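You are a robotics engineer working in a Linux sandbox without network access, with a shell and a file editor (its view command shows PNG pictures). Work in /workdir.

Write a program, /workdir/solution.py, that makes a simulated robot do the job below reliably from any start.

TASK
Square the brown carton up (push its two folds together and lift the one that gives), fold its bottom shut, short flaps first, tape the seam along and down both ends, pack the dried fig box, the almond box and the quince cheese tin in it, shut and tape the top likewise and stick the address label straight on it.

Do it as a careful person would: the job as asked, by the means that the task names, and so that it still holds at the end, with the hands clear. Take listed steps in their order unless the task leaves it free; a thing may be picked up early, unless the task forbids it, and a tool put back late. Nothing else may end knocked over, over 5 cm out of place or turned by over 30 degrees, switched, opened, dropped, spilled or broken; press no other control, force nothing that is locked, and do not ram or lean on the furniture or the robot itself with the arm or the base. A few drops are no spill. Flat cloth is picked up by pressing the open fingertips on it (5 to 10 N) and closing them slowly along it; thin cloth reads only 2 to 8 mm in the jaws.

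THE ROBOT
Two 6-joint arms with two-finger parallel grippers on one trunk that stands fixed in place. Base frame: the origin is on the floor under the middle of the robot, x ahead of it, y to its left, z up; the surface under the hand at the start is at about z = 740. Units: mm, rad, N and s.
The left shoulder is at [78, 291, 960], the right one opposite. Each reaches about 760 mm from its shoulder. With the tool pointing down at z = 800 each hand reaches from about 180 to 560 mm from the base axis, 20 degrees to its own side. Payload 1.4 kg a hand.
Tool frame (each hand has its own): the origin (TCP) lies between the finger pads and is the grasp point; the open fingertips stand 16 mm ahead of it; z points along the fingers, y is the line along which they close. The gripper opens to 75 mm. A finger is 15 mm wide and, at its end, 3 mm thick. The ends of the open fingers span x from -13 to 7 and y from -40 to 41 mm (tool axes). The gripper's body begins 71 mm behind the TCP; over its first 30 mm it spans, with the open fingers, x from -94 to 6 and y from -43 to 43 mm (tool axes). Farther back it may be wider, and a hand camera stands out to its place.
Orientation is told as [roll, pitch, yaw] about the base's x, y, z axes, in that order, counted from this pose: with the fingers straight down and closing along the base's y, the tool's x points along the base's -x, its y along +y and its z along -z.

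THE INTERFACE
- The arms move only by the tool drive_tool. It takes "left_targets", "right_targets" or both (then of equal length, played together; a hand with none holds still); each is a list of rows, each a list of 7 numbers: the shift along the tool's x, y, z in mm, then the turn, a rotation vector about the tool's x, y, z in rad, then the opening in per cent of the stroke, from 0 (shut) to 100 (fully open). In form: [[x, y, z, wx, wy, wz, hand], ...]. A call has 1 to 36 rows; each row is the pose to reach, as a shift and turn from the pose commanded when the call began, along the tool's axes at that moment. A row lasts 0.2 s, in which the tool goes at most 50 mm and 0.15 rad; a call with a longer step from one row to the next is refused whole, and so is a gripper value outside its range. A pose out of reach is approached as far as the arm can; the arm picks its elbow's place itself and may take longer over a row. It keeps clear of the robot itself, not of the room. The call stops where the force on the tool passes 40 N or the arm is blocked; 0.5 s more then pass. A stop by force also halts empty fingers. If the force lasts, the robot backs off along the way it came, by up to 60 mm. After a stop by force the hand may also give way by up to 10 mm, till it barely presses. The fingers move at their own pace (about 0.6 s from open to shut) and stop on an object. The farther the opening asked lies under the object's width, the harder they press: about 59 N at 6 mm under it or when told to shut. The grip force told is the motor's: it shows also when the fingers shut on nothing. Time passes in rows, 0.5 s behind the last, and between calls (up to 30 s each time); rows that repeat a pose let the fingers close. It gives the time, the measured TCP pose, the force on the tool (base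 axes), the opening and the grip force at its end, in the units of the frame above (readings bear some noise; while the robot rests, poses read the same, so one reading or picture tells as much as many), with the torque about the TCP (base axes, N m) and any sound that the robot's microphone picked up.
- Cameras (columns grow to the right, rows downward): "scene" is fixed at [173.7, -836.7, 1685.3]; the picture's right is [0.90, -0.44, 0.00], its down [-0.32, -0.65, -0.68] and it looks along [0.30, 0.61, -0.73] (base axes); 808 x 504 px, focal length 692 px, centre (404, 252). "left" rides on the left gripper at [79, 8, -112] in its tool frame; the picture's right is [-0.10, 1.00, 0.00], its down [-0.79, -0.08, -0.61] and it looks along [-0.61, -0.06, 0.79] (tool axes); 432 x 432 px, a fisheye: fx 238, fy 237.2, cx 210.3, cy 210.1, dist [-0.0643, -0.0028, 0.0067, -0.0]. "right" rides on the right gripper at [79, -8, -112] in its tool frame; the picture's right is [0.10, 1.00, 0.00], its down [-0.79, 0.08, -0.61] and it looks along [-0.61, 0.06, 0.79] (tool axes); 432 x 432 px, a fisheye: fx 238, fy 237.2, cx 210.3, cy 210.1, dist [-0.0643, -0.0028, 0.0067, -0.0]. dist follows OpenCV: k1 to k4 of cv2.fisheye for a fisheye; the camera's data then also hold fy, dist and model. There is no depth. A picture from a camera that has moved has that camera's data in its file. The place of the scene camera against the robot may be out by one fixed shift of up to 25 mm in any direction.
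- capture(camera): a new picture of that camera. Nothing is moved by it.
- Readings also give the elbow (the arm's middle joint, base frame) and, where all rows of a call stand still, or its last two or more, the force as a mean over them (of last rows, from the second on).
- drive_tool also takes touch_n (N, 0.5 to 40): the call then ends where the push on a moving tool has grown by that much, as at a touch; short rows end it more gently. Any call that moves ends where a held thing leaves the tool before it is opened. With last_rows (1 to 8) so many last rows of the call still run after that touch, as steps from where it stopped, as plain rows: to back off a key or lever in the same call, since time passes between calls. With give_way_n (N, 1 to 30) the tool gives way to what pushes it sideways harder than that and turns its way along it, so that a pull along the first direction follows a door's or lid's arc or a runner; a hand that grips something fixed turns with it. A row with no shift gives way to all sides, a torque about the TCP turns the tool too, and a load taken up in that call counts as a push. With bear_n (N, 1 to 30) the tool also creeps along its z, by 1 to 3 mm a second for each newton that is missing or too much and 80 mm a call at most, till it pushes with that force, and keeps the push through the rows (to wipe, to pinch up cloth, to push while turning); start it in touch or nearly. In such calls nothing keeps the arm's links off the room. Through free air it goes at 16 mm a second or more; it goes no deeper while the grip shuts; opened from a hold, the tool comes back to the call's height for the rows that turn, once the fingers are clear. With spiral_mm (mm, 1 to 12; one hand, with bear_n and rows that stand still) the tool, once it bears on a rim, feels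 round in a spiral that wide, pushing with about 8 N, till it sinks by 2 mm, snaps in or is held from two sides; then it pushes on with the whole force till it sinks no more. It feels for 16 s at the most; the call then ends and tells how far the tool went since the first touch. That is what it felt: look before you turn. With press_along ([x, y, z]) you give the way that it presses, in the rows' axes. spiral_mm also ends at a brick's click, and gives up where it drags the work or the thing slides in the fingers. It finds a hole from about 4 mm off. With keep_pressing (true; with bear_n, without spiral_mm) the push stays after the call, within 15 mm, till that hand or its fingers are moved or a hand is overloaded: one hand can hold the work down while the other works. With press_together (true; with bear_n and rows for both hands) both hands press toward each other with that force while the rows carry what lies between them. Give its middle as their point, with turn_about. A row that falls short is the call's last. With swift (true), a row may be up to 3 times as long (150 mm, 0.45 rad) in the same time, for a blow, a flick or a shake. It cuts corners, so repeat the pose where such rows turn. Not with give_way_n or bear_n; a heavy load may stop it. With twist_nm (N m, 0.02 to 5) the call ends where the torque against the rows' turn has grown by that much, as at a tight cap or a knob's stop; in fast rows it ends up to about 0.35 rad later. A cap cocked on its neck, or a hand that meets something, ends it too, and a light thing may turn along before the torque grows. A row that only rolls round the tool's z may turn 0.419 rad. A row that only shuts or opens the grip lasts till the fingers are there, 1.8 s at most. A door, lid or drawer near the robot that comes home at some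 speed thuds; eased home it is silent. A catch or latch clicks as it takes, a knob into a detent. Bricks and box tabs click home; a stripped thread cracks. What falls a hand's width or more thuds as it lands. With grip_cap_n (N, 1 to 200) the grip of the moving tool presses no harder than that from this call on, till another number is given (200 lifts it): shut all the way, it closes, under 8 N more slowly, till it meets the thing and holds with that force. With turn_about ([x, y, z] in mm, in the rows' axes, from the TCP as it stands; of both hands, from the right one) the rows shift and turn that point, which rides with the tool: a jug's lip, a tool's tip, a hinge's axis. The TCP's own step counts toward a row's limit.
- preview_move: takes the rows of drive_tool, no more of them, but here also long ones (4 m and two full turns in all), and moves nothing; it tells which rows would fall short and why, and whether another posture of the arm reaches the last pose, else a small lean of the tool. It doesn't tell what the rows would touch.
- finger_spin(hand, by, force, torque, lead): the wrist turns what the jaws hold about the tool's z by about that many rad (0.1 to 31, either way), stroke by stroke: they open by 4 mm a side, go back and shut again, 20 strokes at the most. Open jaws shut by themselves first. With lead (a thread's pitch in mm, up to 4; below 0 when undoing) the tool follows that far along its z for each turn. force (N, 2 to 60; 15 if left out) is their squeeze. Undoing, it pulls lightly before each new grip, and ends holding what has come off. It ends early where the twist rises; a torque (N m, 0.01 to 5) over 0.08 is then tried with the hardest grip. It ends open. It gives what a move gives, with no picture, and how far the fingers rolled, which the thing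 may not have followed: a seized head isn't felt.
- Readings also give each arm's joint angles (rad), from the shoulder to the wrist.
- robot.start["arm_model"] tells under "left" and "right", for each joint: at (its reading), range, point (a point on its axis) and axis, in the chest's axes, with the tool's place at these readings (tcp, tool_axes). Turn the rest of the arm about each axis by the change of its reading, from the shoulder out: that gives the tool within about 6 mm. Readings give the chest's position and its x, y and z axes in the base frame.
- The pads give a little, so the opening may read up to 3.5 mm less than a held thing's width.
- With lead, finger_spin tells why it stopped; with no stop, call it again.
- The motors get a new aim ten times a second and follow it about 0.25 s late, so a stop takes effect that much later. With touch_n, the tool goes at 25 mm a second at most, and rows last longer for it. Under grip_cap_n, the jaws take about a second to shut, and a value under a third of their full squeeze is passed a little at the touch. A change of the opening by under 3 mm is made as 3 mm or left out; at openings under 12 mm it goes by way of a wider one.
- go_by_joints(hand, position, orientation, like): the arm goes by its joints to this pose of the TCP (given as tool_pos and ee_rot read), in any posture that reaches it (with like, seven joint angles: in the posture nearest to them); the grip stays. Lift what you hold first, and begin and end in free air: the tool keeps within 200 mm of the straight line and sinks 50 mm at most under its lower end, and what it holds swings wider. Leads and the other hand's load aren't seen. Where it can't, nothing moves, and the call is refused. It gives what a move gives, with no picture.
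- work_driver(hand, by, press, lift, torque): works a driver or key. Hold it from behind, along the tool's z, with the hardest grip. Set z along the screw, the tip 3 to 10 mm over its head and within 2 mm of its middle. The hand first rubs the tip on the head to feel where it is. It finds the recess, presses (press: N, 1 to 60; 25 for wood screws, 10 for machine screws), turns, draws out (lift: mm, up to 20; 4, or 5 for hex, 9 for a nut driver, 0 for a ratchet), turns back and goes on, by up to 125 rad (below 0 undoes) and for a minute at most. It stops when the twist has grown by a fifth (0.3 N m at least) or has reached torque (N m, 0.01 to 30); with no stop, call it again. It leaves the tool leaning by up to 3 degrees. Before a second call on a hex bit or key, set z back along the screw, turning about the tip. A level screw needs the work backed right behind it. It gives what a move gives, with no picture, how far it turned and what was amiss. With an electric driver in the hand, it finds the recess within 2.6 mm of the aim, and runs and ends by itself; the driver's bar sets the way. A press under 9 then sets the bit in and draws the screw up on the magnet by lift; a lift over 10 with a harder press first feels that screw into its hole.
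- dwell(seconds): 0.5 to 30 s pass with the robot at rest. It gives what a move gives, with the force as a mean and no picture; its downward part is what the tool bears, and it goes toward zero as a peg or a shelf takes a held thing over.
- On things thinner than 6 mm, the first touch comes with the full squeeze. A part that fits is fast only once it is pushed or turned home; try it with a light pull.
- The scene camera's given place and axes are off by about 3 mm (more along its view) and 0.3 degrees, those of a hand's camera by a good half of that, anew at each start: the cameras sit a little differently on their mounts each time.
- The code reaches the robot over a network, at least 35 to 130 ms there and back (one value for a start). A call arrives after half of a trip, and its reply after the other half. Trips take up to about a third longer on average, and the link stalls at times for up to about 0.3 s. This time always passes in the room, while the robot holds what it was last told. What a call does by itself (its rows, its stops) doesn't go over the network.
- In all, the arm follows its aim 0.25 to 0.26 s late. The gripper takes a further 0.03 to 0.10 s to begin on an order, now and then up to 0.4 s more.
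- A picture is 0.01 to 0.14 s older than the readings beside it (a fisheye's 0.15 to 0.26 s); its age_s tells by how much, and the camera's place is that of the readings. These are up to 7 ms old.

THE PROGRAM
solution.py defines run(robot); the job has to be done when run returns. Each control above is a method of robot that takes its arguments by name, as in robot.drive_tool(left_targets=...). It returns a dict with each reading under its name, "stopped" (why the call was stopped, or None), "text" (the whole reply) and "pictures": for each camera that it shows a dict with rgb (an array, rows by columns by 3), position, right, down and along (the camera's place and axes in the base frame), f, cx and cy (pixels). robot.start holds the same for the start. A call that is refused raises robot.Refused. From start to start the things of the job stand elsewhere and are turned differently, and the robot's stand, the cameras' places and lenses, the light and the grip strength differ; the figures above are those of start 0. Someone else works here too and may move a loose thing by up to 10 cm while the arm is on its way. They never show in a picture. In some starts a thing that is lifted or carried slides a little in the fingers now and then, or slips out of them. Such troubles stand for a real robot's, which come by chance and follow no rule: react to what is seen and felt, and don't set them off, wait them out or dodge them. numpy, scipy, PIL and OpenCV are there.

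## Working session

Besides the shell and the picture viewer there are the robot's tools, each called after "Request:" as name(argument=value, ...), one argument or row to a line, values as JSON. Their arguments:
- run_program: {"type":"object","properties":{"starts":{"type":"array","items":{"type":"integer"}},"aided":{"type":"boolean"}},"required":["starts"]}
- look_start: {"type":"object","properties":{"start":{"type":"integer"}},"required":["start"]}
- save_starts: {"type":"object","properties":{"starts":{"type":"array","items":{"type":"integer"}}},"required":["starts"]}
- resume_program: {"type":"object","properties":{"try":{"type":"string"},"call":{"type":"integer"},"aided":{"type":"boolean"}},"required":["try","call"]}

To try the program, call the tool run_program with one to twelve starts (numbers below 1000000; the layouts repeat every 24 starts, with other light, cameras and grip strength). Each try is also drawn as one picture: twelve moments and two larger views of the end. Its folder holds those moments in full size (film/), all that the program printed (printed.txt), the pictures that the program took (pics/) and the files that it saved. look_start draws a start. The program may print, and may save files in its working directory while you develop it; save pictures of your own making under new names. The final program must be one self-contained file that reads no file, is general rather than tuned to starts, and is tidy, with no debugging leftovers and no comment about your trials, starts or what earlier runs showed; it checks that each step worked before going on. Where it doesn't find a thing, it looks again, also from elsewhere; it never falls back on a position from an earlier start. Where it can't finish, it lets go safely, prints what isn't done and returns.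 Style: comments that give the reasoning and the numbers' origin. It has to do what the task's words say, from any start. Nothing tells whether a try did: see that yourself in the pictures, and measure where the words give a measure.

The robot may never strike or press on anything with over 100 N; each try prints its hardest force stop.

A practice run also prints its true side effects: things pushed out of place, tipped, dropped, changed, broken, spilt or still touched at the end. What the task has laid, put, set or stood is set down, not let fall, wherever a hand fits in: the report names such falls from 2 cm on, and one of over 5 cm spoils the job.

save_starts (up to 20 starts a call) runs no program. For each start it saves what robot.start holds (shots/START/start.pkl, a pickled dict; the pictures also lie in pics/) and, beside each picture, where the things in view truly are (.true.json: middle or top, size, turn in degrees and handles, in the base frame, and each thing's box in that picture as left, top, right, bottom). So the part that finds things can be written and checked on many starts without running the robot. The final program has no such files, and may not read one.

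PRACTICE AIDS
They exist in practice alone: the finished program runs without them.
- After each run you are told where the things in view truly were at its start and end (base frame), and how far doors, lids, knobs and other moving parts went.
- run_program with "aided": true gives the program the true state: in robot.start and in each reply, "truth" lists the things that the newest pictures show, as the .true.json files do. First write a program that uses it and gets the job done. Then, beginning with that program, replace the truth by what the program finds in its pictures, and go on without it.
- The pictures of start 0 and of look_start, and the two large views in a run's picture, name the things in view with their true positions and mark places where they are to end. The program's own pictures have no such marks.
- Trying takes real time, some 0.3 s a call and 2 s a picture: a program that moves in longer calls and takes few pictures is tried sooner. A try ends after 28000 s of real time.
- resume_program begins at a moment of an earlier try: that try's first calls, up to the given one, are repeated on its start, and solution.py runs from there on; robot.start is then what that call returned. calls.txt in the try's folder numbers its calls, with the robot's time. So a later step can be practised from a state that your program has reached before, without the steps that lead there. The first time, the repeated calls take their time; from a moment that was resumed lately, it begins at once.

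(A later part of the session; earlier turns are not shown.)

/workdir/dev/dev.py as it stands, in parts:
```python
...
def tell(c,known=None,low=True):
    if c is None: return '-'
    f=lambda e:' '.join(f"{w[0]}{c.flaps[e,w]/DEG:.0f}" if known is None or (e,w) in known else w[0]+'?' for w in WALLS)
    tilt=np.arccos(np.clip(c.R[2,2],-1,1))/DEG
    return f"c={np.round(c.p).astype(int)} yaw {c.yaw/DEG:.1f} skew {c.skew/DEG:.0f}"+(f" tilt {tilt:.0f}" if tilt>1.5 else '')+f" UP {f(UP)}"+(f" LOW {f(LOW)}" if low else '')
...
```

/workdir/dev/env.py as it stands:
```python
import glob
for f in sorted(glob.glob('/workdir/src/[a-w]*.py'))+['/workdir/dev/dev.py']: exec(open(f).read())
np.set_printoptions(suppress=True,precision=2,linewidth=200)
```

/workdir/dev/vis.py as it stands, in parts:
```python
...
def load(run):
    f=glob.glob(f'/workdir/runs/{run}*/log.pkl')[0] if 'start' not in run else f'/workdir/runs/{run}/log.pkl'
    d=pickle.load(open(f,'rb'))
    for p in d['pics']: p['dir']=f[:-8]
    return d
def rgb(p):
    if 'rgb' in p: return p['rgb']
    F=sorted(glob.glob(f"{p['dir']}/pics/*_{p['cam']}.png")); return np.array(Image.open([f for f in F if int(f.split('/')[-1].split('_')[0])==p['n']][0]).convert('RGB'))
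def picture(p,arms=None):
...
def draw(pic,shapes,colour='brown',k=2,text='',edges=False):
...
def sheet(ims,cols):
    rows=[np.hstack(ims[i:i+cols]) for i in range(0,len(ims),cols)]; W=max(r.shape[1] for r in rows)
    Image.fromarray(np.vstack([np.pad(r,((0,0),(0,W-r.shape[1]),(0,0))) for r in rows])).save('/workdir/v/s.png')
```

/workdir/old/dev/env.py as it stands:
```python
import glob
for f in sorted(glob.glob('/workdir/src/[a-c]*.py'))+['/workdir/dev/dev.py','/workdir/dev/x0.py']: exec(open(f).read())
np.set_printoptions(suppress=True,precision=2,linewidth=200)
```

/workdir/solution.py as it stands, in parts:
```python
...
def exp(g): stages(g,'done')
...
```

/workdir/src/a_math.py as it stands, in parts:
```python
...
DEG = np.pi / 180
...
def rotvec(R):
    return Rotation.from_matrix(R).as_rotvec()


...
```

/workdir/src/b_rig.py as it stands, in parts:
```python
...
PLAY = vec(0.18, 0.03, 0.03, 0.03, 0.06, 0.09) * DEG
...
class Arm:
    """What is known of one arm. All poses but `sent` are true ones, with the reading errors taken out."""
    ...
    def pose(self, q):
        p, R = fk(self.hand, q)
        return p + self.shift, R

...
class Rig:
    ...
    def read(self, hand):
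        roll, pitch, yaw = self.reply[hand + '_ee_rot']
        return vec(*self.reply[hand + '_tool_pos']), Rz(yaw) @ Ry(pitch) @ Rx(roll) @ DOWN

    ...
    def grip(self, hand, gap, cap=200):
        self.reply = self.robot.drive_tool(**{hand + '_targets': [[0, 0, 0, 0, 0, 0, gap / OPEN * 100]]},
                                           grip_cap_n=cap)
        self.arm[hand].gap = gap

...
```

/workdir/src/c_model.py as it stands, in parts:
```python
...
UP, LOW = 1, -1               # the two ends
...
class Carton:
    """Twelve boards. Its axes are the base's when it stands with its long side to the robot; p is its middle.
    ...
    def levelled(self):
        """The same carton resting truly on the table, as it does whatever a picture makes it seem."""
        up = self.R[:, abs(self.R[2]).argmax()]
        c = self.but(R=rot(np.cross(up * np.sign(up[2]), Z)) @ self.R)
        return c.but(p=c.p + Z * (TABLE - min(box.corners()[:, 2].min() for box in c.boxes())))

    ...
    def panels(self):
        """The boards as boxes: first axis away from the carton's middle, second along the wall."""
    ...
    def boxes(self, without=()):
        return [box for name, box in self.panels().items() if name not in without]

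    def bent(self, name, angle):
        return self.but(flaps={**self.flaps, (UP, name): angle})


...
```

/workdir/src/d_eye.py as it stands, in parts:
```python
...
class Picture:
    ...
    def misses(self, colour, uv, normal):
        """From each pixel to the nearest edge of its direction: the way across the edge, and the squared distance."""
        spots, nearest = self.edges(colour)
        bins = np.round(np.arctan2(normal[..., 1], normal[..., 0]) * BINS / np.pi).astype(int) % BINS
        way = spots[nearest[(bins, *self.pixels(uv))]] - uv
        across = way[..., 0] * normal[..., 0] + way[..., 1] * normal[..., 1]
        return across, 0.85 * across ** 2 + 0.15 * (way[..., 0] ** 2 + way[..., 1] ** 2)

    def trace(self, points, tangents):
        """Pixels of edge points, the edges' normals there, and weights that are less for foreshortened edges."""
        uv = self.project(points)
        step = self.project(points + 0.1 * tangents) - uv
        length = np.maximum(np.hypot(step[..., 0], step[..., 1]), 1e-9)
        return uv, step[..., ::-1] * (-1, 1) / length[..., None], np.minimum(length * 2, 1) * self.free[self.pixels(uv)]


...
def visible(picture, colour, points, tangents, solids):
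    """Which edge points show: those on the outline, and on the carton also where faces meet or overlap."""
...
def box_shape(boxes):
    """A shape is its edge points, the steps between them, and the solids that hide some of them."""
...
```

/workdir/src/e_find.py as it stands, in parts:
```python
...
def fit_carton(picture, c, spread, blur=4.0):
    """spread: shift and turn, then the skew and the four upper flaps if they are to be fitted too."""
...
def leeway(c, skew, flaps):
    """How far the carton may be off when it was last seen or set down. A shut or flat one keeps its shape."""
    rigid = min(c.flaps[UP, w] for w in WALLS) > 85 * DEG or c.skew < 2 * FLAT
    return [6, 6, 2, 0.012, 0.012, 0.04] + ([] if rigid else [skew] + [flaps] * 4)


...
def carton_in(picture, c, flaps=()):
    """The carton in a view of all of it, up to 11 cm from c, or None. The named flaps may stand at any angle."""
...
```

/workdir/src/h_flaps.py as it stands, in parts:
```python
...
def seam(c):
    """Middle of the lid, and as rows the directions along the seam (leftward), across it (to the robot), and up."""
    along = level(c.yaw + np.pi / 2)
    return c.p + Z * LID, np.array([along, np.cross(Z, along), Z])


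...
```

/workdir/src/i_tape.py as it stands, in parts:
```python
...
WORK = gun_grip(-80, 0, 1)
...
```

Request:
run_program(
  starts=[0,4,7],
  aided=true,
)

```text
start 0: the program ran to its end; ended at 786 s after 359 calls; force stops 0; side effects: none; picture: runs/063_start0/film.png
truly, at the start (base frame, mm): dried fig box middle [366.0, 179.0, 758.0], turned -112.0 degrees; brown carton inside top [440.0, -5.0, 818.0], turned -90.0 degrees; almond box middle [435.0, 340.0, 757.0], turned -50.0 degrees; quince cheese tin middle [385.0, -335.0, 762.0], turned -90.0 degrees; address label middle [595.0, 250.0, 815.0], turned -90.0 degrees; brown carton back bottom flap middle [396.0, -155.0, 751.0], turned to 0.0 degrees (shut 90.0, open 0.0); brown carton right bottom flap middle [400.0, -185.0, 744.0], turned to -0.0 degrees (shut 90.0, open 0.0); brown carton front bottom flap middle [396.0, -5.0, 742.0], turned to 0.0 degrees (shut 90.0, open 0.0); brown carton left bottom flap middle [400.0, 25.0, 748.0], turned to 0.0 degrees (shut 90.0, open 0.0); brown carton back wall middle [490.0, -155.0, 751.0], turned to 178.0 degrees (shut 90.0, open 0.0); brown carton right wall middle [490.0, -185.0, 744.0], turned to 2.0 degrees (shut 90.0, open 0.0); brown carton left wall middle [490.0, 25.0, 748.0], turned to 2.0 degrees (shut 90.0, open 0.0); brown carton back top flap middle [584.0, -155.0, 751.0], turned to 0.0 degrees (shut 90.0, open 0.0); brown carton right top flap middle [580.0, -185.0, 744.0], turned to -0.0 degrees (shut 90.0, open 0.0); brown carton front top flap middle [584.0, -5.0, 742.0], turned to 0.0 degrees (shut 90.0, open 0.0); brown carton left top flap middle [580.0, 25.0, 748.0], turned to 0.0 degrees (shut 90.0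, open 0.0)
truly, at the end (base frame, mm): brown carton middle [615.0, -2.0, 797.0], turned -87.0 degrees; dried fig box middle [384.0, 237.0, 758.0], turned -11.0 degrees; brown carton inside top [538.0, -6.0, 748.0], turned -87.0 degrees; almond box middle [435.0, 340.0, 757.0], turned -50.0 degrees; quince cheese tin middle [364.0, -411.0, 762.0], turned 10.0 degrees; address label middle [595.0, 250.0, 815.0], turned -90.0 degrees; brown carton left top flap middle [534.0, 97.0, 887.0], turned to 1.4 degrees (shut 90.0, open 0.0); brown carton left wall middle [533.0, 97.0, 797.0], turned to 87.4 degrees (shut 90.0, open 0.0); brown carton front top flap middle [615.0, -2.0, 891.0], turned to 0.5 degrees (shut 90.0, open 0.0); brown carton back top flap middle [463.0, -16.0, 891.0], turned to 1.1 degrees (shut 90.0, open 0.0); brown carton right top flap middle [544.0, -115.0, 887.0], turned to 1.5 degrees (shut 90.0, open 0.0); brown carton left bottom flap middle [537.0, 60.0, 748.0], turned to 93.4 degrees (shut 90.0, open 0.0); label feeder middle [621.0, 250.0, 777.0], turned -90.0 degrees; brown carton back wall middle [462.0, -16.0, 797.0], turned to 92.6 degrees (shut 90.0, open 0.0); brown carton front bottom flap middle [577.0, -4.0, 742.0], turned to 90.4 degrees (shut 90.0, open 0.0); brown carton right wall middle [543.0, -116.0, 797.0], turned to 87.4 degrees (shut 90.0, open 0.0)
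truly, parts that move: brown carton back bottom flap turns from 90 (shut) to 0 (open) degrees: 0 at the start, -16.8 to 90.4 on the way, 90 at the end; brown carton right bottom flap turns from 90 (shut) to 0 (open) degrees: -0 at the start, -0 to 155.1 on the way, 90.4 at the end; brown carton front bottom flap turns from 90 (shut) to 0 (open) degrees: 0 at the start, -1.5 to 90.5 on the way, 90.4 at the end; brown carton left bottom flap turns from 90 (shut) to 0 (open) degrees: 0 at the start, 0 to 158.9 on the way, 93.4 at the end; brown carton back wall turns from 90 (shut) to 0 (open) degrees: 178 at the start, 46.4 to 178 on the way, 92.6 at the end; brown carton right wall turns from 90 (shut) to 0 (open) degrees: 2 at the start, 2 to 133.6 on the way, 87.4 at the end; brown carton left wall turns from 90 (shut) to 0 (open) degrees: 2 at the start, 2 to 133.6 on the way, 87.4 at the end; brown carton back top flap turns from 90 (shut) to 0 (open) degrees: 0 at the start, -0.1 to 1.8 on the way, 1.1 at the end

start 4: the program ran to its end; ended at 586 s after 266 calls; force stops 0; side effects: none; picture: runs/063_start4/film.png
truly, at the start (base frame, mm): dried fig box middle [434.0, 231.0, 758.0], turned 115.0 degrees; brown carton inside top [345.0, 7.0, 818.0], turned -105.0 degrees; almond box middle [365.0, 349.0, 757.0], turned 23.0 degrees; quince cheese tin middle [297.0, -309.0, 762.0], turned -113.0 degrees; address label middle [572.0, 267.0, 815.0], turned -70.0 degrees; brown carton back wall middle [355.0, -151.0, 751.0], turned to 178.0 degrees (shut 90.0, open 0.0); brown carton back bottom flap middle [264.0, -127.0, 751.0], turned to 0.0 degrees (shut 90.0, open 0.0); brown carton right wall middle [347.0, -180.0, 744.0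], turned to 2.0 degrees (shut 90.0, open 0.0); brown carton right bottom flap middle [260.0, -157.0, 744.0], turned to -0.0 degrees (shut 90.0, open 0.0); brown carton back top flap middle [446.0, -175.0, 751.0], turned to 0.0 degrees (shut 90.0, open 0.0); brown carton right top flap middle [434.0, -203.0, 744.0], turned to -0.0 degrees (shut 90.0, open 0.0); brown carton front bottom flap middle [302.0, 18.0, 742.0], turned to 0.0 degrees (shut 90.0, open 0.0); brown carton left wall middle [401.0, 23.0, 748.0], turned to 2.0 degrees (shut 90.0, open 0.0); brown carton left bottom flap middle [314.0, 46.0, 748.0], turned to 0.0 degrees (shut 90.0, open 0.0); brown carton front top flap middle [484.0, -30.0, 742.0], turned to 0.0 degrees (shut 90.0, open 0.0); brown carton left top flap middle [488.0, 0.0, 748.0], turned to 0.0 degrees (shut 90.0, open 0.0)
truly, at the end (base frame, mm): brown carton middle [392.0, -82.0, 871.0], turned -80.0 degrees; dried fig box middle [305.0, 245.0, 758.0], turned 165.0 degrees; brown carton inside top [468.0, -69.0, 921.0], turned -80.0 degrees; almond box middle [365.0, 349.0, 757.0], turned 23.0 degrees; quince cheese tin middle [309.0, -404.0, 762.0], turned -39.0 degrees; address label middle [572.0, 267.0, 815.0], turned -70.0 degrees; brown carton left bottom flap middle [454.0, 4.0, 947.0], turned to 51.1 degrees (shut 90.0, open 0.0); brown carton left wall middle [451.0, 34.0, 871.0], turned to 87.6 degrees (shut 90.0, open 0.0); brown carton front bottom flap middle [392.0, -82.0, 965.0], turned to 0.0 degrees (shut 90.0, open 0.0); brown carton back bottom flap middle [548.0, -61.0, 965.0], turned to -5.2 degrees (shut 90.0, open 0.0); brown carton right wall middle [486.0, -177.0, 871.0], turned to 87.6 degrees (shut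 90.0, open 0.0); brown carton right bottom flap middle [481.0, -139.0, 921.0], turned to 93.4 degrees (shut 90.0, open 0.0); brown carton left top flap middle [451.0, 34.0, 782.0], turned to -0.0 degrees (shut 90.0, open 0.0); brown carton back wall middle [544.0, -62.0, 871.0], turned to 92.4 degrees (shut 90.0, open 0.0); brown carton right top flap middle [486.0, -177.0, 782.0], turned to 0.0 degrees (shut 90.0, open 0.0); brown carton front top flap middle [392.0, -81.0, 778.0], turned to 0.2 degrees (shut 90.0, open 0.0)
truly, parts that move: brown carton back wall turns from 90 (shut) to 0 (open) degrees: 178 at the start, 47 to 178 on the way, 92.4 at the end; brown carton back bottom flap turns from 90 (shut) to 0 (open) degrees: 0 at the start, -13.6 to 3.1 on the way, -5.2 at the end; brown carton right wall turns from 90 (shut) to 0 (open) degrees: 2 at the start, 2 to 133 on the way, 87.6 at the end; brown carton right bottom flap turns from 90 (shut) to 0 (open) degrees: -0 at the start, -0 to 153.5 on the way, 93.4 at the end; brown carton back top flap turns from 90 (shut) to 0 (open) degrees: 0 at the start, 0 to 0.8 on the way, 0.8 at the end; brown carton right top flap turns from 90 (shut) to 0 (open) degrees: -0 at the start, -0 to -0 on the way, 0 at the end; brown carton front bottom flap turns from 90 (shut) to 0 (open) degrees: 0 at the start, -2.9 to 0.1 on the way, 0 at the end; brown carton left wall turns from 90 (shut) to 0 (open) degrees: 2 at the start, 2 to 133 on the way, 87.6 at the end

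start 7: the program ran to its end; ended at 765 s after 345 calls; force stops 0; side effects: none; picture: runs/063_start7/film.png
truly, at the start (base frame, mm): brown carton middle [426.0, 23.0, 742.0], turned -96.0 degrees; dried fig box middle [354.0, 251.0, 758.0], turned -103.0 degrees; brown carton inside top [377.0, 29.0, 818.0], turned -96.0 degrees; almond box middle [325.0, 392.0, 757.0], turned -41.0 degrees; quince cheese tin middle [341.0, -250.0, 762.0], turned -82.0 degrees; address label middle [542.0, 301.0, 815.0], turned -115.0 degrees; brown carton back bottom flap middle [317.0, -116.0, 751.0], turned to 0.0 degrees (shut 90.0, open 0.0); brown carton right bottom flap middle [318.0, -146.0, 744.0], turned to -0.0 degrees (shut 90.0, open 0.0); brown carton back wall middle [411.0, -126.0, 751.0], turned to 178.0 degrees (shut 90.0, open 0.0); brown carton right wall middle [407.0, -156.0, 744.0], turned to 2.0 degrees (shut 90.0, open 0.0); brown carton front bottom flap middle [333.0, 33.0, 742.0], turned to 0.0 degrees (shut 90.0, open 0.0); brown carton left bottom flap middle [340.0, 63.0, 748.0], turned to 0.0 degrees (shut 90.0, open 0.0); label feeder middle [566.0, 291.0, 777.0], turned -115.0 degrees; brown carton left wall middle [429.0, 53.0, 748.0], turned to 2.0 degrees (shut 90.0, open 0.0); brown carton back top flap middle [504.0, -135.0, 751.0], turned to 0.0 degrees (shut 90.0, open 0.0); brown carton right top flap middle [497.0, -165.0, 744.0], turned to -0.0 degrees (shut 90.0, open 0.0)
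truly, at the end (base frame, mm): brown carton middle [631.0, 8.0, 797.0], turned -81.0 degrees; dried fig box middle [354.0, 251.0, 758.0], turned -103.0 degrees; brown carton inside top [555.0, -4.0, 748.0], turned -81.0 degrees; almond box middle [325.0, 392.0, 757.0], turned -41.0 degrees; quince cheese tin middle [346.0, -410.0, 762.0], turned -3.0 degrees; address label middle [542.0, 301.0, 815.0], turned -115.0 degrees; brown carton left top flap middle [539.0, 98.0, 888.0], turned to 1.4 degrees (shut 90.0, open 0.0); brown carton left wall middle [538.0, 99.0, 798.0], turned to 87.8 degrees (shut 90.0, open 0.0); brown carton right top flap middle [573.0, -111.0, 888.0], turned to 1.4 degrees (shut 90.0, open 0.0); brown carton front top flap middle [631.0, 8.0, 891.0], turned to 0.3 degrees (shut 90.0, open 0.0); brown carton back top flap middle [481.0, -22.0, 892.0], turned to 1.2 degrees (shut 90.0, open 0.0); brown carton left bottom flap middle [546.0, 61.0, 747.0], turned to 91.5 degrees (shut 90.0, open 0.0); label feeder middle [566.0, 291.0, 777.0], turned -115.0 degrees; brown carton back wall middle [480.0, -22.0, 798.0], turned to 92.2 degrees (shut 90.0, open 0.0); brown carton right wall middle [573.0, -112.0, 798.0], turned to 87.8 degrees (shut 90.0, open 0.0); brown carton front bottom flap middle [593.0, 2.0, 742.0], turned to 90.4 degrees (shut 90.0, open 0.0)
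truly, parts that move: brown carton back bottom flap turns from 90 (shut) to 0 (open) degrees: 0 at the start, -14 to 90.4 on the way, 89.8 at the end; brown carton right bottom flap turns from 90 (shut) to 0 (open) degrees: -0 at the start, -0 to 155.9 on the way, 91.3 at the end; brown carton back wall turns from 90 (shut) to 0 (open) degrees: 178 at the start, 45.6 to 178 on the way, 92.2 at the end; brown carton right wall turns from 90 (shut) to 0 (open) degrees: 2 at the start, 2 to 134.4 on the way, 87.8 at the end; brown carton front bottom flap turns from 90 (shut) to 0 (open) degrees: 0 at the start, -1.5 to 90.5 on the way, 90.4 at the end; brown carton left bottom flap turns from 90 (shut) to 0 (open) degrees: 0 at the start, -0.4 to 155.4 on the way, 91.5 at the end; brown carton left wall turns from 90 (shut) to 0 (open) degrees: 2 at the start, 2 to 134.4 on the way, 87.8 at the end; brown carton back top flap turns from 90 (shut) to 0 (open) degrees: 0 at the start, 0 to 2.1 on the way, 1.2 at the end
```

```bash
cd /workdir; dev/L 063_start0 'mark blong' 160 | grep -v '^ *choose . -'; echo; dev/L 063_start4 'overbend left' 160; echo; dev/L 063_start7 'mark blong' 160| grep -v '^ *choose . -'
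```

```text
== mark blong call 230 t=516 cpu 17
tape ([442 -80] 7d) t=516 #230
 shift_open ([442 -80] 7d) 30 t=516 #230
 take right gun ([-80 -28 -6] R) t=516 #230
 [#233] gun@[435 -604]19 err [0.2 -1.4 -0.8] 0.4
 hold_shut t=533 #238
 [#241 l] c=[443 -77 871] yaw 5.9 skew 87 UP n47 l96 f38 r96 m144 s0.61 | err [2 -2 -1] [-0.1 0.1 -0. ] sk-0 1 -0 0 2
 lay_tape t=546 #247
 hold_beside (([425 188 1022] R . [0 1 -5]) ([421 224 1010] R . [0 0 0]) ([423 206 955] R . [0 -4 0]) ([419 239 955] R . [0 0 0])) t=588 #264
 choose l 0.58 (15 -24d 0d 60d)
 >> #283 t=626 heard : snap
put right gun@[435 -604]19 t=628 #284
== mark btape call 303 t=668 cpu 20
tumble t=668 #303
 [#311 r] c=[439 -81 869] yaw 6.7 skew 87 UP n90 l96 f90 r96 m97 s0.86 | err [0 -2 -2] [-0. 0.5 0.9] sk-0 -0 -0 -0 2
 [#324 r] c=[490 -13 818] yaw 1.4 skew 87 UP n27 l96 f75 r96 m207 s0.77 | err [0 0 0] [0.1 -0. 0.4] sk-0 -63 1 -15 ?
tumble t=709 #324
 choose l 0.99 ((-40 15d 45d))
 choose r 0.96 ((-40 25d 45d))
 [#330 r] NO FIT | true c=[488 -13 818] yaw 0.9 skew 87 UP n90 l95 f? r93
 [#334 r] c=[490 -14 818] yaw 1.3 skew 88 UP n27 l96 f75 r96 m212 s0.79 | err [0 0 0] [-0.1 -0. 0.3] sk1 -64 1 -15 ?
 [#350 r] NO FIT | true c=[539 -9 797] yaw 2.8 skew 87 tilt 180 UP n90 l93 f90 r?
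 [#354 r] NO FIT | true c=[539 -9 797] yaw 2.8 skew 87 tilt 180 UP n90 l93 f90 r?
 [#359 r] NO FIT | true c=[538 -9 797] yaw 2.7 skew 87 tilt 180 UP n90 l93 f? r?
 ~^^^^^^^^^^
 File "solution.py", line 2177, in tumble
 look(rig, 'right')
 ~~~~^^^^^^^^^^^^^^
 File "solution.py", line 1335, in look
 raise GiveUp('the carton was not found again')
<run_path>.GiveUp: the carton was not found again

END t=786 calls 359 cpu 28


== mark blong call 211 t=485 cpu 17
tape ([442 -80] 7d) t=485 #211
 shift_open ([442 -80] 7d) 30 t=485 #211
 take right gun ([-80 -28 -6] R) t=485 #211
 [#214] gun@[419 -587]34 err [-1.7 -3. -0.9] 0.1
 hold_shut t=502 #219
 [#222 l] c=[441 -75 870] yaw 3.1 skew 88 UP n47 l94 f39 r97 m140 s0.61 | err [3 -3 -1] [-0.2 -0. 0.3] sk-0 1 -0 1 2
 lay_tape t=514 #228
 hold_beside (([430 192 1019] R . [0 1 -5]) ([428 229 1007] R . [0 0 0]) ([429 211 952] R . [0 -4 0]) ([427 244 952] R . [0 0 0])) t=558 #246
 choose l 0.90 (40 -24d 10d 60d)
put right gun@[419 -587]34 t=604 #270
 >> #271 t=610 heard : snap
== mark btape call 289 t=644 cpu 20
tumble t=644 #289
 [#297 r] c=[439 -79 869] yaw 3.8 skew 88 UP n90 l94 f90 r97 m104 s0.82 | err [1 0 -2] [-0.1 0.4 0.5] sk-0 -1 -0 0 2
 [#310 r] c=[489 -12 817] yaw 1.2 skew 88 UP n33 l94 f78 r97 m201 s0.76 | err [-1 1 -2] [0.1 0.2 0.3] sk-0 -57 1 -12 ?
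tumble t=685 #310
 choose l 0.89 ((-15 15d 30d))
 choose l 0.91 ((-40 15d 30d))
 choose l 0.91 ((-65 15d 30d))
 choose l 0.89 ((-15 15d 30d))
 [#316 r] NO FIT | true c=[495 -15 818] yaw 0.9 skew 88 UP n90 l94 f? r93
 [#320 r] c=[489 -12 817] yaw 1.3 skew 88 UP n33 l94 f78 r97 m207 s0.78 | err [0 2 -1] [0.1 0. 0.4] sk0 -57 1 -12 ?
 [#336 r] NO FIT | true c=[556 -7 798] yaw 9.2 skew 88 tilt 180 UP n90 l92 f90 r?
 [#340 r] NO FIT | true c=[556 -7 798] yaw 9.2 skew 88 tilt 180 UP n90 l92 f90 r?
 [#345 r] NO FIT | true c=[555 -7 798] yaw 9.2 skew 88 tilt 180 UP n90 l92 f? r?
 ~^^^^^^^^^^
 File "solution.py", line 2177, in tumble
 look(rig, 'right')
 ~~~~^^^^^^^^^^^^^^
 File "solution.py", line 1335, in look
 raise GiveUp('the carton was not found again')
<run_path>.GiveUp: the carton was not found again

END t=765 calls 345 cpu 29
```

```bash
cd /workdir; dev/L 063_start4 'mark open' 160 | grep -v '^ *choose . -'
```

```text
== mark open call 165 t=383 cpu 15
crease right right t=383 #165
 [#169 r] c=[447 -78 870] yaw 7.7 skew 86 UP n2 l-1 f-3 r4 m126 s0.72 | err [1 -2 -1] [0.4 -0.1 -1.1] sk1 2 -1 -0 3
 [#181 r] c=[446 -75 868] yaw 7.5 skew 87 UP n0 l1 f-4 r48 m210 s0.62 | err [-2 -1 -4] [-0.1 0.5 -0.3] sk1 -0 1 1 1
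overbend right right t=413 #181
 choose r 0.77 (8d -30)
 [#185 r] c=[450 -75 870] yaw 7.1 skew 87 UP n0 l1 f-4 r48 m174 s0.71 | err [2 -1 -1] [-0. 0.1 -0.7] sk1 0 1 1 1
 [#193 r] c=[443 -77 868] yaw 9.5 skew 88 UP n2 l2 f-4 r108 m222 s0.64 | err [-4 -1 -3] [0. 0.4 -0.4] sk1 2 2 1 -0
crease left left t=456 #193
 [#198 l] c=[446 -78 871] yaw 9.3 skew 88 UP n2 l0 f-5 r95 m163 s0.62 | err [0 -2 -1] [-0.5 0.3 -0.5] sk0 2 0 -0 -14
 [#211 l] c=[454 -82 869] yaw 9.1 skew 88 UP n1 l18 f-7 r94 m223 s0.79 | err [5 -5 -3] [0. 0. -0.5] sk0 1 -33 -2 0
 !!RETRY the left flap does not stay down
 [#214 l] c=[453 -82 869] yaw 9.1 skew 88 UP n1 l18 f-7 r93 m233 s0.76 | err [5 -5 -3] [0. -0. -0.5] sk0 1 -33 -2 0
crease left left t=493 #214
 [#218 l] c=[449 -81 869] yaw 9.3 skew 88 UP n1 l18 f-7 r94 m202 s0.66 | err [1 -4 -2] [-0.2 0.2 -0.3] sk0 1 -33 -2 1
 !!RETRY the left flap does not fold
 [#227 l] c=[453 -82 869] yaw 9.1 skew 88 UP n1 l18 f-7 r94 m211 s0.75 | err [5 -5 -2] [0.1 -0. -0.5] sk0 1 -33 -2 0
crease left left t=516 #227
 [#231 l] c=[450 -81 870] yaw 9.3 skew 88 UP n1 l18 f-7 r94 m207 s0.66 | err [2 -4 -1] [-0.2 0.1 -0.2] sk0 1 -33 -2 1
 !!RETRY the left flap does not fold
 [#240 l] c=[453 -82 869] yaw 9.2 skew 88 UP n1 l18 f-7 r94 m223 s0.79 | err [5 -5 -3] [0.1 0.1 -0.4] sk-0 1 -33 -2 1
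crease left left t=540 #240
 [#244 l] c=[450 -81 870] yaw 9.3 skew 88 UP n1 l18 f-7 r94 m212 s0.68 | err [2 -4 -1] [-0.2 0. -0.3] sk0 1 -33 -2 1
 !!RETRY the left flap does not fold
 [#253 l] c=[454 -82 869] yaw 9.2 skew 88 UP n1 l18 f-7 r94 m225 s0.80 | err [5 -5 -3] [0.2 0. -0.4] sk-0 1 -33 -2 1
crease left left t=562 #253
 [#257 l] c=[450 -81 870] yaw 9.3 skew 88 UP n1 l18 f-7 r94 m200 s0.64 | err [2 -4 -2] [-0.1 0.1 -0.3] sk0 1 -33 -2 1
 !!RETRY the left flap does not fold
 [#266 l] c=[453 -82 869] yaw 9.3 skew 87 UP n1 l18 f-7 r94 m221 s0.77 | err [5 -5 -3] [0.1 0.1 -0.3] sk-0 1 -33 -2 1
 ~^^^
 File "solution.py", line 2549, in <lambda>
 ('bshort',lambda g:[fold_short(g,w,STOOD) for w in('right','left')]),('blong',lambda g:[fold_long(g,w,BOTTOM) for w in('far','near')]),
 ~~~~~~~~~~^^^^^^^^^^^
 File "solution.py", line 634, in tries
 raise GiveUp(str(last))
<run_path>.GiveUp: the left flap does not fold

END t=586 calls 266 cpu 21
```

```bash
cd /workdir; cat dev/vis.py; ls runs/063_start0/pics | tail -22 | tr '\n' ' '
```

```text
exec(open('/workdir/dev/env.py').read())
import sys,time
from PIL import Image
cv2.setNumThreads(1)
def load(run):
    f=glob.glob(f'/workdir/runs/{run}*/log.pkl')[0] if 'start' not in run else f'/workdir/runs/{run}/log.pkl'
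    d=pickle.load(open(f,'rb'))
    for p in d['pics']: p['dir']=f[:-8]
    return d
def rgb(p):
    if 'rgb' in p: return p['rgb']
    F=sorted(glob.glob(f"{p['dir']}/pics/*_{p['cam']}.png")); return np.array(Image.open([f for f in F if int(f.split('/')[-1].split('_')[0])==p['n']][0]).convert('RGB'))
def picture(p,arms=None):
    h=p['cam']; a=arms[h] if arms else Arm(h)
    if 'rgb' not in p:
        a.__dict__.update(p['arm']); pic=Picture(dict(p['data'],rgb=rgb(p)),a,p['reading'],(np.zeros((1,3)),np.zeros(1))); pic.free=np.unpackbits(p['free']).reshape(432,432)>0; return pic
    B=[]
    for k in HANDS:
        c,r=arm_balls(k,p['q'][k],p['gap'][k]); B.append((c+p['at'][k][0]-fk(k,p['q'][k])[0],r))
    a.shift=p['at'][h][0]-fk(h,p['q'][h])[0]; P,R=p['at'][h]; a.fixing=(p['position']-P)@R,R.T@camera_axes(p)
    return Picture(p,a,p['q'][h],(np.vstack([b[0] for b in B]),np.concatenate([b[1] for b in B])))
def alltruth(d):
    T={}
    for p in ([d['start']] if 'start' in d else [])+d['pics'][:14]: T.update(things(p['truth']))
    return T
def draw(pic,shapes,colour='brown',k=2,text='',edges=False):
    im=cv2.resize(pic.data['rgb'],None,fx=k,fy=k,interpolation=cv2.INTER_CUBIC)
    f=cv2.resize(pic.free.astype(np.uint8),None,fx=k,fy=k,interpolation=0); im[(f==0),2]=np.clip(im[(f==0),2].astype(int)+50,0,255)
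    px=lambda u:(int((u[0]+.5)*k),int((u[1]+.5)*k))
    if edges:
        for u in pic.edges(colour)[0][1:]: im[min(px(u)[1],432*k-1),min(px(u)[0],432*k-1)]=(0,255,255)
    for s in shapes:
        col=colour
        if isinstance(s[0],str): col,s=s
        P,T,S=s; v=visible(pic,col,P,T,S); uv,n,w=pic.trace(P[v],T[v]); m=pic.misses(col,uv,n)[1]
        for u,mm in zip(uv,m): cv2.circle(im,px(u),1,(0,255,0) if mm<1.5 else (255,0,0),-1)
    cv2.putText(im,text,(4,18),0,.6,(255,255,0),2); return im
def sheet(ims,cols):
    rows=[np.hstack(ims[i:i+cols]) for i in range(0,len(ims),cols)]; W=max(r.shape[1] for r in rows)
    Image.fromarray(np.vstack([np.pad(r,((0,0),(0,W-r.shape[1]),(0,0))) for r in rows])).save('/workdir/v/s.png')
287_right.json 287_right.png 331_right.json 331_right.png 341_left.json 341_left.png 347_right.json 347_right.png 355_right.json 355_right.png 369_right.json 369_right.png 375_right.json 375_right.png 379_right.json 379_right.png 396_right.json 396_right.png 400_right.json 400_right.png 406_right.json 406_right.png 
```

```bash
cd /workdir; ls runs/063_start4/pics/*.png | xargs -n1 basename | tr '\n' ' '; python3 -c "
import pickle; d=pickle.load(open('runs/063_start4/log.pkl','rb')); print([(p['n'],p['cam'][0]) for p in d['pics']])"; tail -3 runs/063_start4/calls.txt | cut -c1-200; ls runs/062_start4/pics/*.png | xargs -n1 basename | tr '\n' ' ' | cut -c1-300
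```

```text
000_left.png 000_right.png 000_scene.png 004_right.png 008_right.png 012_right.png 017_right.png 021_right.png 024_right.png 029_right.png 033_left.png 037_left.png 040_left.png 045_left.png 049_left.png 052_left.png 057_left.png 062_right.png 070_right.png 080_right.png 087_right.png 097_left.png 104_left.png 114_right.png 122_right.png 126_right.png 130_left.png 149_right.png 153_left.png 157_right.png 162_left.png 180_right.png 186_left.png 198_left.png 203_right.png 216_right.png 220_right.png 229_right.png 234_left.png 248_left.png 251_left.png 256_left.png 265_left.png 270_left.png 279_left.png 283_left.png 293_left.png 297_left.png 307_left.png [(4, 'r'), (7, 'r'), (10, 'r'), (14, 'r'), (17, 'r'), (20, 'r'), (24, 'r'), (27, 'l'), (30, 'l'), (33, 'l'), (37, 'l'), (40, 'l'), (43, 'l'), (47, 'l'), (51, 'r'), (57, 'r'), (65, 'r'), (71, 'r'), (79, 'l'), (85, 'l'), (93, 'r'), (100, 'r'), (103, 'r'), (107, 'l'), (122, 'r'), (126, 'l'), (129, 'r'), (134, 'l'), (149, 'r'), (154, 'l'), (165, 'l'), (169, 'r'), (181, 'r'), (185, 'r'), (193, 'r'), (198, 'l'), (211, 'l'), (214, 'l'), (218, 'l'), (227, 'l'), (231, 'l'), (240, 'l'), (244, 'l'), (253, 'l'), (257, 'l'), (266, 'l')]
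264 584.4 s drive_tool
265 585.5 s dwell
266 585.5 s capture
000_left.png 000_right.png 000_scene.png 004_right.png 008_right.png 012_right.png 017_right.png 021_right.png 024_right.png 029_right.png 033_left.png 037_left.png 040_left.png 045_left.png 049_left.png 052_left.png 057_left.png 062_right.png 070_right.png 080_right.png 087_right.png 097_left.png 1
```

```bash
cd /workdir; export OMP_NUM_THREADS=1; python3 - <<'E'
s=open('dev/vis.py').read()
s=s.replace("    for p in d['pics']: p['dir']=f[:-8]\n","""    F=[x for x in sorted(glob.glob(f[:-8]+'/pics/*.png'),key=lambda x:int(x.split('/')[-1].split('_')[0])) if 'scene' not in x and '/000_' not in x]
    if len(F)!=len(d['pics']): print('pics',len(F),len(d['pics']))
    for p,x in zip(d['pics'][::-1],F[::-1]): p['file']=x
    d['at']={p['n']:p for p in d['pics']}
""")
a=s.index("    F=sorted(glob.glob(f\"{p['dir']}"); b=s.index("def picture")
s=s[:a]+"    return np.array(Image.open(p['file']).convert('RGB'))\n"+s[b:]
open('dev/vis.py','w').write(s)
E
cat dev/env.py; cat > /tmp/a.py <<'E'
exec(open('/workdir/dev/vis.py').read())
d=load('063_start4'); p=d['at'][211]; pic=picture(p); c=Carton(**p['prior'])
fit=carton_in(pic,c,{'left'})
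k=fit.carton
ims=[draw(pic,[box_shape(k.boxes())],text='fit'),draw(pic,[box_shape(k.bent('left',51*DEG).boxes())],text='51')]
sheet(ims,2)
f0=fit_carton(pic,c.levelled(),leeway(c,.06,.06),6); print(tell(f0.carton),f0.score,f0.share, tell(c))
c=f0.carton; wall='left'; others=c.boxes([(UP,wall)])
for angle in np.arange(0,75,3)*DEG:
    points, tangents, flap = box_shape([c.bent(wall, angle).panels()[UP, wall]])
    seen = visible(pic, 'brown', points, tangents, others + flap)
    uv, normal, weight = pic.trace(points[seen], tangents[seen])
    print(round(angle/DEG),round(weight.sum()),round(weight @ (np.exp(-pic.misses('brown', uv, normal)[1] / 8) - 0.35),1),end=' | ')
E
python3 /tmp/a.py
```

```text
import glob
for f in sorted(glob.glob('/workdir/src/[a-w]*.py'))+['/workdir/dev/dev.py']: exec(open(f).read())
np.set_printoptions(suppress=True,precision=2,linewidth=200)
c=[453 -81 869] yaw 9.1 skew 87 UP n1 l51 f-7 r94 LOW n0 l0 f0 r0 133.53787159307672 0.7993530345386576 c=[446 -78 871] yaw 9.3 skew 88 UP n2 l50 f-5 r95 LOW n0 l0 f0 r0
0 50 -8.4 | 3 55 -8.8 | 6 56 -7.8 | 9 57 -5.4 | 12 56 1.8 | 15 74 24.9 | 18 68 31.5 | 21 54 23.9 | 24 53 21.1 | 27 53 22.3 | 30 53 22.1 | 33 54 22.4 | 36 53 22.6 | 39 52 22.7 | 42 52 23.2 | 45 52 23.7 | 48 52 24.4 | 51 52 26.3 | 54 52 27.0 | 57 52 23.3 | 60 51 16.0 | 63 49 10.0 | 66 49 7.4 | 69 49 5.9 | 72 49 5.0 | 
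```

View /workdir/v/s.png

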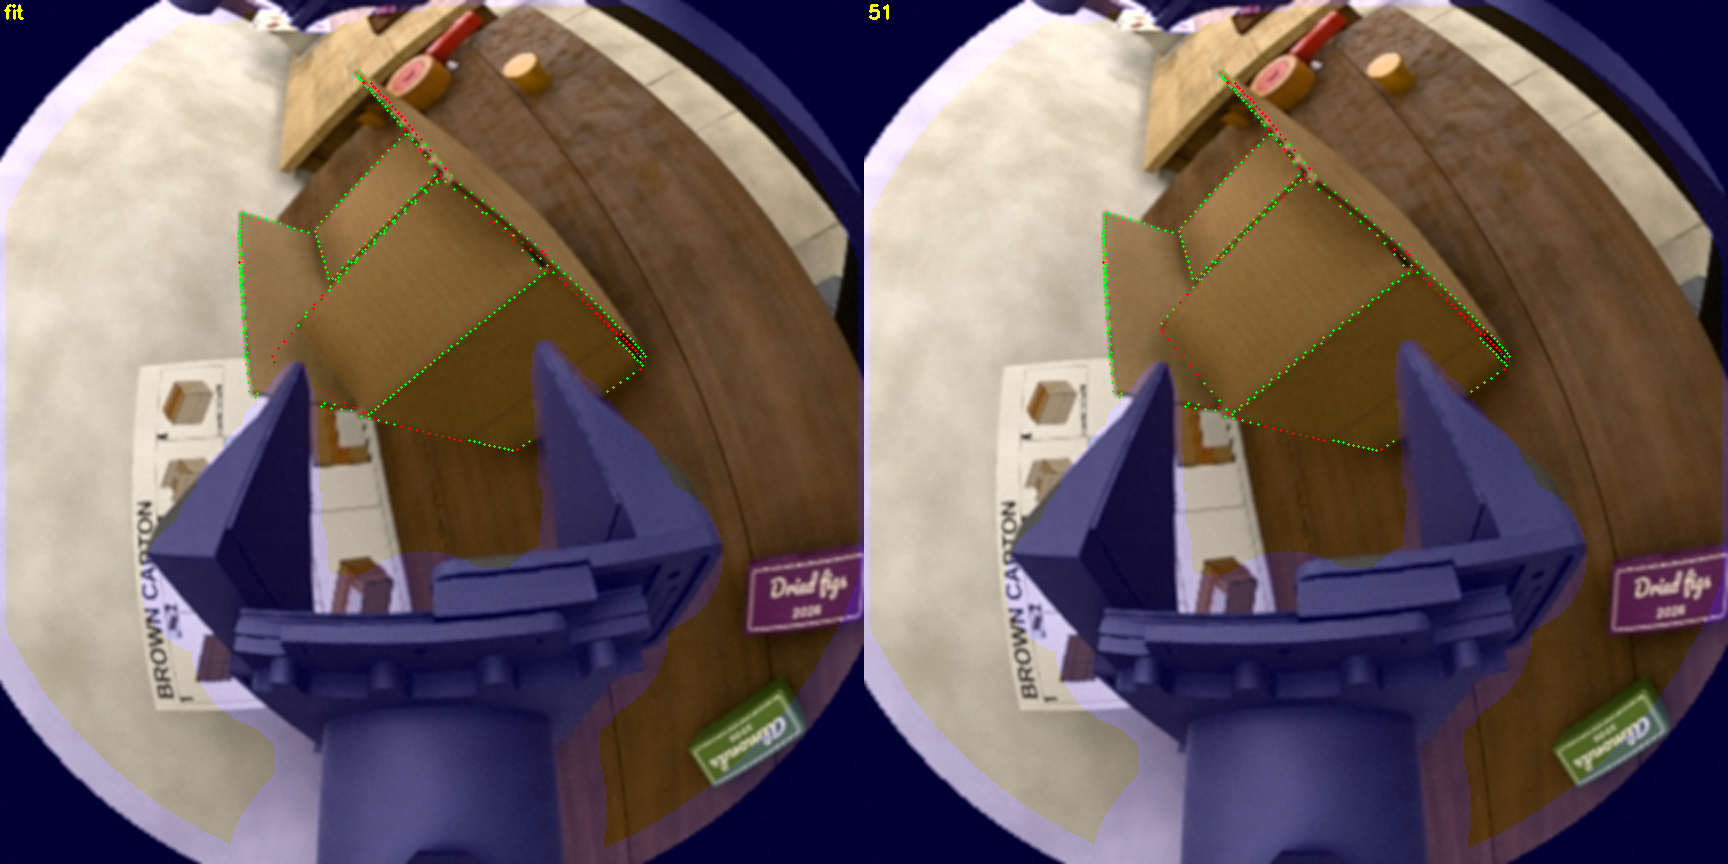

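```bash
cd /workdir; export OMP_NUM_THREADS=1; cat > /tmp/a.py <<'E'
exec(open('/workdir/dev/vis.py').read())
ims=[]
for r,n in (('063_start0',303),('063_start7',289)):
    d=load(r); P=[p for p in d['pics'] if p['n']<=n][-2:]
    ims+=[cv2.resize(rgb(p)[:260,60:380],None,fx=2,fy=2,interpolation=cv2.INTER_CUBIC) for p in P]
sheet(ims,2)
E
python3 /tmp/a.py
```

```text
(no output)
```

View /workdir/v/s.png

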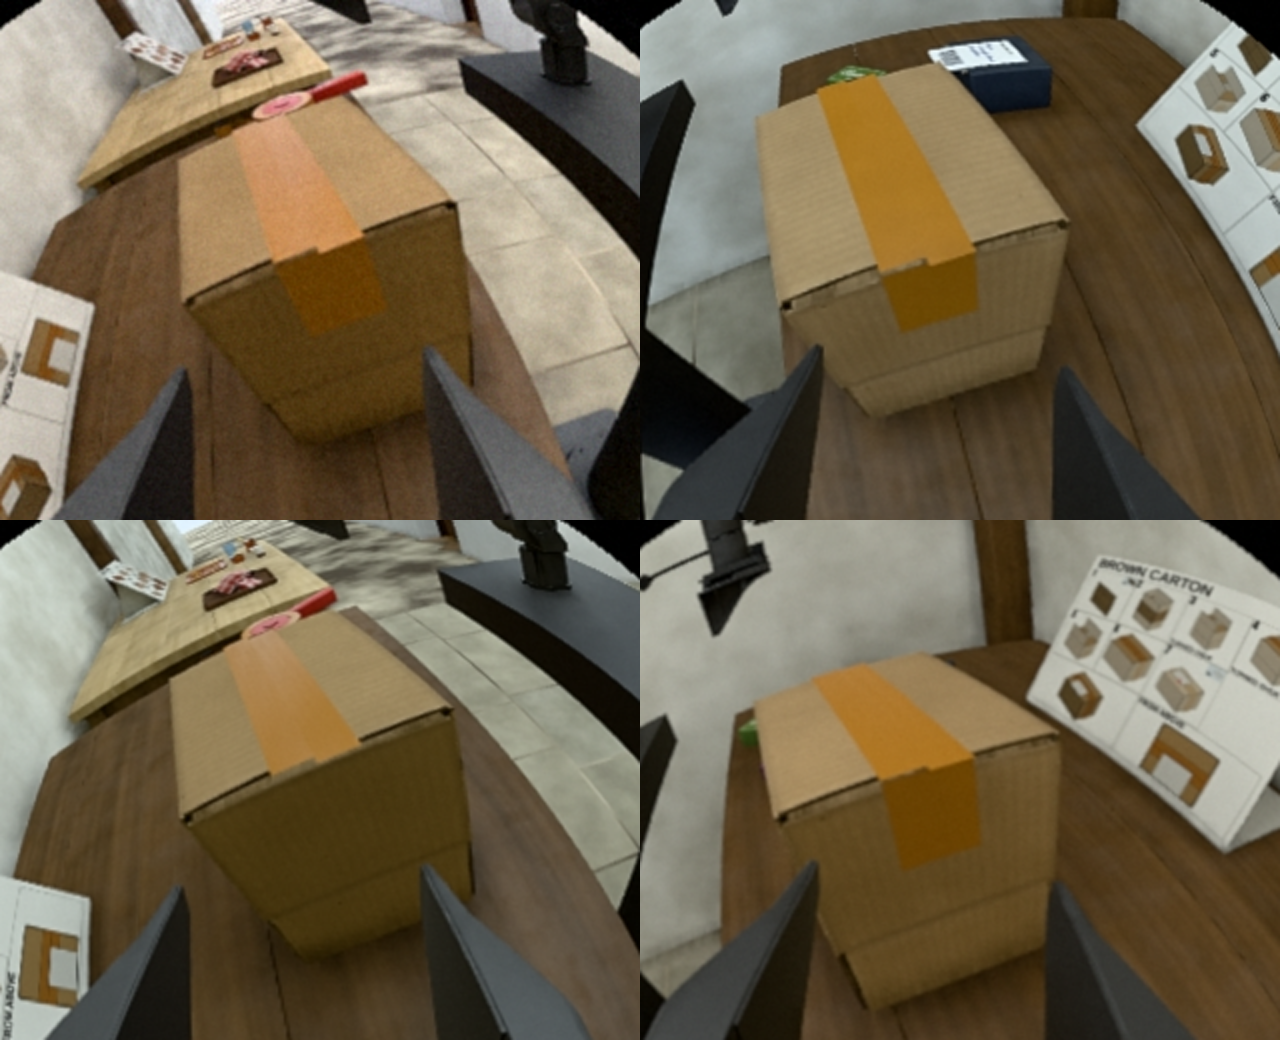

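```bash
cd /workdir; export OMP_NUM_THREADS=1; cat > dev/tp.py <<'E'
# tp.py run_startN first last : the roller per call, in the frame of the carton as last seen before `first`
exec(open('/workdir/dev/vis.py').read())
d=load(sys.argv[1]); a,b=int(sys.argv[2]),int(sys.argv[3])
p=[p for p in d['pics'] if p['n']>a][0]; c=Carton(**p['prior']); q=[p for p in d['pics'] if p['n']<=b and p['arm']['holding']=='gun'][-1]
q=[x for x in d['pics'] if x['cam']=='right' and x['n']>a and x['arm']['holding']=='gun'][0]; c=Carton(**q['prior'])
A=Arm('right'); A.__dict__.update(q['arm']); mid,S=seam(c); L={l['n']:l['r'] for l in d['log']}
print('grip',A.grip[0],np.round(rotvec(A.grip[1]@WORK[1].T)/DEG,1),'skew',round(c.skew/DEG,1))
for l in d['plays']:
    if a<=l['n']<=b and l['h']=='right':
        qq=l['read']+A.offset-PLAY*l['sense']; P,R=A.pose(qq); Gm=R@A.grip[1].T; ax=S@Gm[:,2]; r=L[l['n']]
        print(l['n'],np.round(S@(P+R@A.spot-mid)).astype(int),'miss',np.round(S@l['miss']).astype(int),'push',np.round(S@l['push'],1)[[0,2]],'axle t,z',np.round(np.arcsin(ax[[0,2]])/DEG,1),'tilt',round(np.arctan2(-(S@Gm[:,0])[0],-(S@Gm[:,0])[2])/DEG),r.get('heard') or '')
E
python3 dev/tp.py 063_start0 248 283; python3 dev/tp.py 063_start7 229 270 | tail -22
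```

```text
grip [-82.19 -26.79  -7.43] [ 0.  -1.2  0. ] skew 87.4
248 [-133    0  -55] miss [0 0 0] push [0. 0.] axle t,z [ 2.7 -0.2] tilt 0 
249 [-124    0  -55] miss [1 0 0] push [0. 0.] axle t,z [2.7 0.2] tilt 0 
250 [-108   -1  -56] miss [4 0 0] push [5.5 0. ] axle t,z [2.6 0.1] tilt -1 rip
251 [-108    0  -28] miss [5 0 2] push [5.5 0.7] axle t,z [ 2.4 -0. ] tilt 0 rip
252 [-107   -2  -11] miss [ 6 -2  2] push [4.5 0.7] axle t,z [ 2.5 -0.6] tilt 0 rip
253 [-104   -6    6] miss [11 -8 13] push [2.  0.7] axle t,z [ 1.5 -1.8] tilt -1 
254 [-87  -5  10] miss [ 17 -11  18] push [1.8 0.3] axle t,z [ 1.9 -1.6] tilt -2 
255 [-72  13  10] miss [11  2 -3] push [ 1.3 -2.5] axle t,z [0.3 3.2] tilt 1 
256 [-72   5   8] miss [11  5 -4] push [ 1. -6.] axle t,z [-0.4  1.6] tilt 1 rip
257 [-58   0   8] miss [ 6  4 -5] push [ 1. -6.] axle t,z [1.1 0.6] tilt 1 rip
258 [-32   0   8] miss [ 3  4 -5] push [ 1. -6.] axle t,z [0.6 0.1] tilt 0 rip
261 [-2  0  7] miss [ 3  4 -5] push [ 1. -6.] axle t,z [-0.  -0.2] tilt 16 rip, rip
262 [35 -1  7] miss [ 3  3 -6] push [ 1. -6.] axle t,z [-0. -0.] tilt 34 rip, rip
263 [66 -2  6] miss [ 4  2 -6] push [ 1.  -5.5] axle t,z [-0.2 -0.3] tilt 52 rip, rip
264 [95 -2  7] miss [ 4  1 -6] push [ 1. -5.] axle t,z [-0.1 -0.2] tilt 74 rip
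269 [100   0   8] miss [ 4  1 -5] push [ 1.  -2.5] axle t,z [-0.1 -0.2] tilt 75 
270 [107   0   8] miss [5 1 0] push [ 1. -2.] axle t,z [2.2 0.2] tilt 75 
271 [111  -1   8] miss [4 0 2] push [ 1. -2.] axle t,z [ 2.6 -0.1] tilt 75 
272 [119  -1   1] miss [ 6 -1 -3] push [ 1. -2.] axle t,z [ 2.3 -0.2] tilt 74 
273 [123   1  -5] miss [ 6  0 -7] push [ 1. -2.] axle t,z [2.9 0.1] tilt 74 
274 [122  -5 -16] miss [ 8 -5 -8] push [-0.5 -0.7] axle t,z [1.3 0.1] tilt 76 rip
275 [121  -1 -19] miss [ 9 -5 -4] push [-1.5 -0.7] axle t,z [ 2.3 -0.3] tilt 75 
276 [120  -1 -24] miss [10 -5  2] push [-4.  -0.7] axle t,z [ 2.3 -0.1] tilt 75 rip
277 [115   2 -50] miss [ 6 -3  5] push [-4.5 -0.7] axle t,z [3.  0.2] tilt 76 rip
278 [127   5 -51] miss [-3  1  9] push [0. 0.] axle t,z [ 5. -0.] tilt 76 
281 [129   7 -52] miss [-3  3 -2] push [0. 0.] axle t,z [2.9 0.3] tilt 36 
282 [165   6 -10] miss [-3  2  5] push [0. 0.] axle t,z [ 3.1 -0.3] tilt 34 
283 [176   5  39] miss [-1  1  3] push [0. 0.] axle t,z [ 2.8 -0.5] tilt 34 snap
243 [ 1 -2  9] miss [ 3  3 -3] push [ 1. -6.] axle t,z [-0.1 -0.3] tilt 15 rip, rip
244 [36 -2  9] miss [ 4  2 -4] push [ 1. -6.] axle t,z [-0.4 -0.2] tilt 34 rip, rip
245 [69 -3  9] miss [ 7 -1 -4] push [ 1.  -5.5] axle t,z [-0.3 -0.4] tilt 51 rip, rip
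246 [93 -1  9] miss [ 5 -1 -4] push [ 1. -5.] axle t,z [ 0.4 -0.6] tilt 74 rip
251 [99  1 10] miss [ 4  0 -2] push [ 1.  -2.5] axle t,z [0.2 0.2] tilt 75 
252 [101   3  10] miss [-1  2  0] push [ 1. -2.] axle t,z [ 1.7 -0.1] tilt 76 
253 [100   4  10] miss [-8  5  2] push [ 1. -2.] axle t,z [ 2.3 -0. ] tilt 76 
254 [99  4 10] miss [-14   8   3] push [ 1. -2.] axle t,z [2.2 0.5] tilt 76 
255 [101   2  10] miss [-16   9   6] push [ 1. -2.] axle t,z [ 2.2 -0.4] tilt 75 
256 [100   3  10] miss [-23  12   7] push [ 1. -2.] axle t,z [2.3 0.1] tilt 75 
257 [101   2   9] miss [-27  13   7] push [ 1. -2.] axle t,z [ 2.2 -0. ] tilt 75 
258 [100   3  10] miss [-32  15   7] push [ 1. -2.] axle t,z [2.2 0.1] tilt 75 
259 [100   3   9] miss [-37  15   7] push [ 1. -2.] axle t,z [2.3 0. ] tilt 75 
260 [88 -1 10] miss [-25  11  18] push [-0.5 -0.7] axle t,z [3.2 0.7] tilt 79 
261 [85 -1  9] miss [-28  10  43] push [-1.5 -0.7] axle t,z [3.5 1.2] tilt 82 rip
262 [76  3  9] miss [-34  14  51] push [-4.  -0.7] axle t,z [4.5 1.3] tilt 84 
263 [70  4  7] miss [-40  16  74] push [-4.5 -0.7] axle t,z [4.1 0.8] tilt 88 rip
264 [107  -7   7] miss [-22   5  74] push [0. 0.] axle t,z [-1.1 -1.4] tilt 83 rip
267 [ 96 -13   7] miss [-36  -1  64] push [0. 0.] axle t,z [ 2.9 -4.4] tilt 36 rip
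268 [165 -11 -10] miss [-2  1 12] push [0. 0.] axle t,z [0.4 0.2] tilt 30 rip
269 [159  -3  21] miss [-18   9  -7] push [0. 0.] axle t,z [1.5 0.8] tilt 34 
270 [147   3  53] miss [-30  15  -5] push [0. 0.] axle t,z [ 2.2 -0.4] tilt 34 
```

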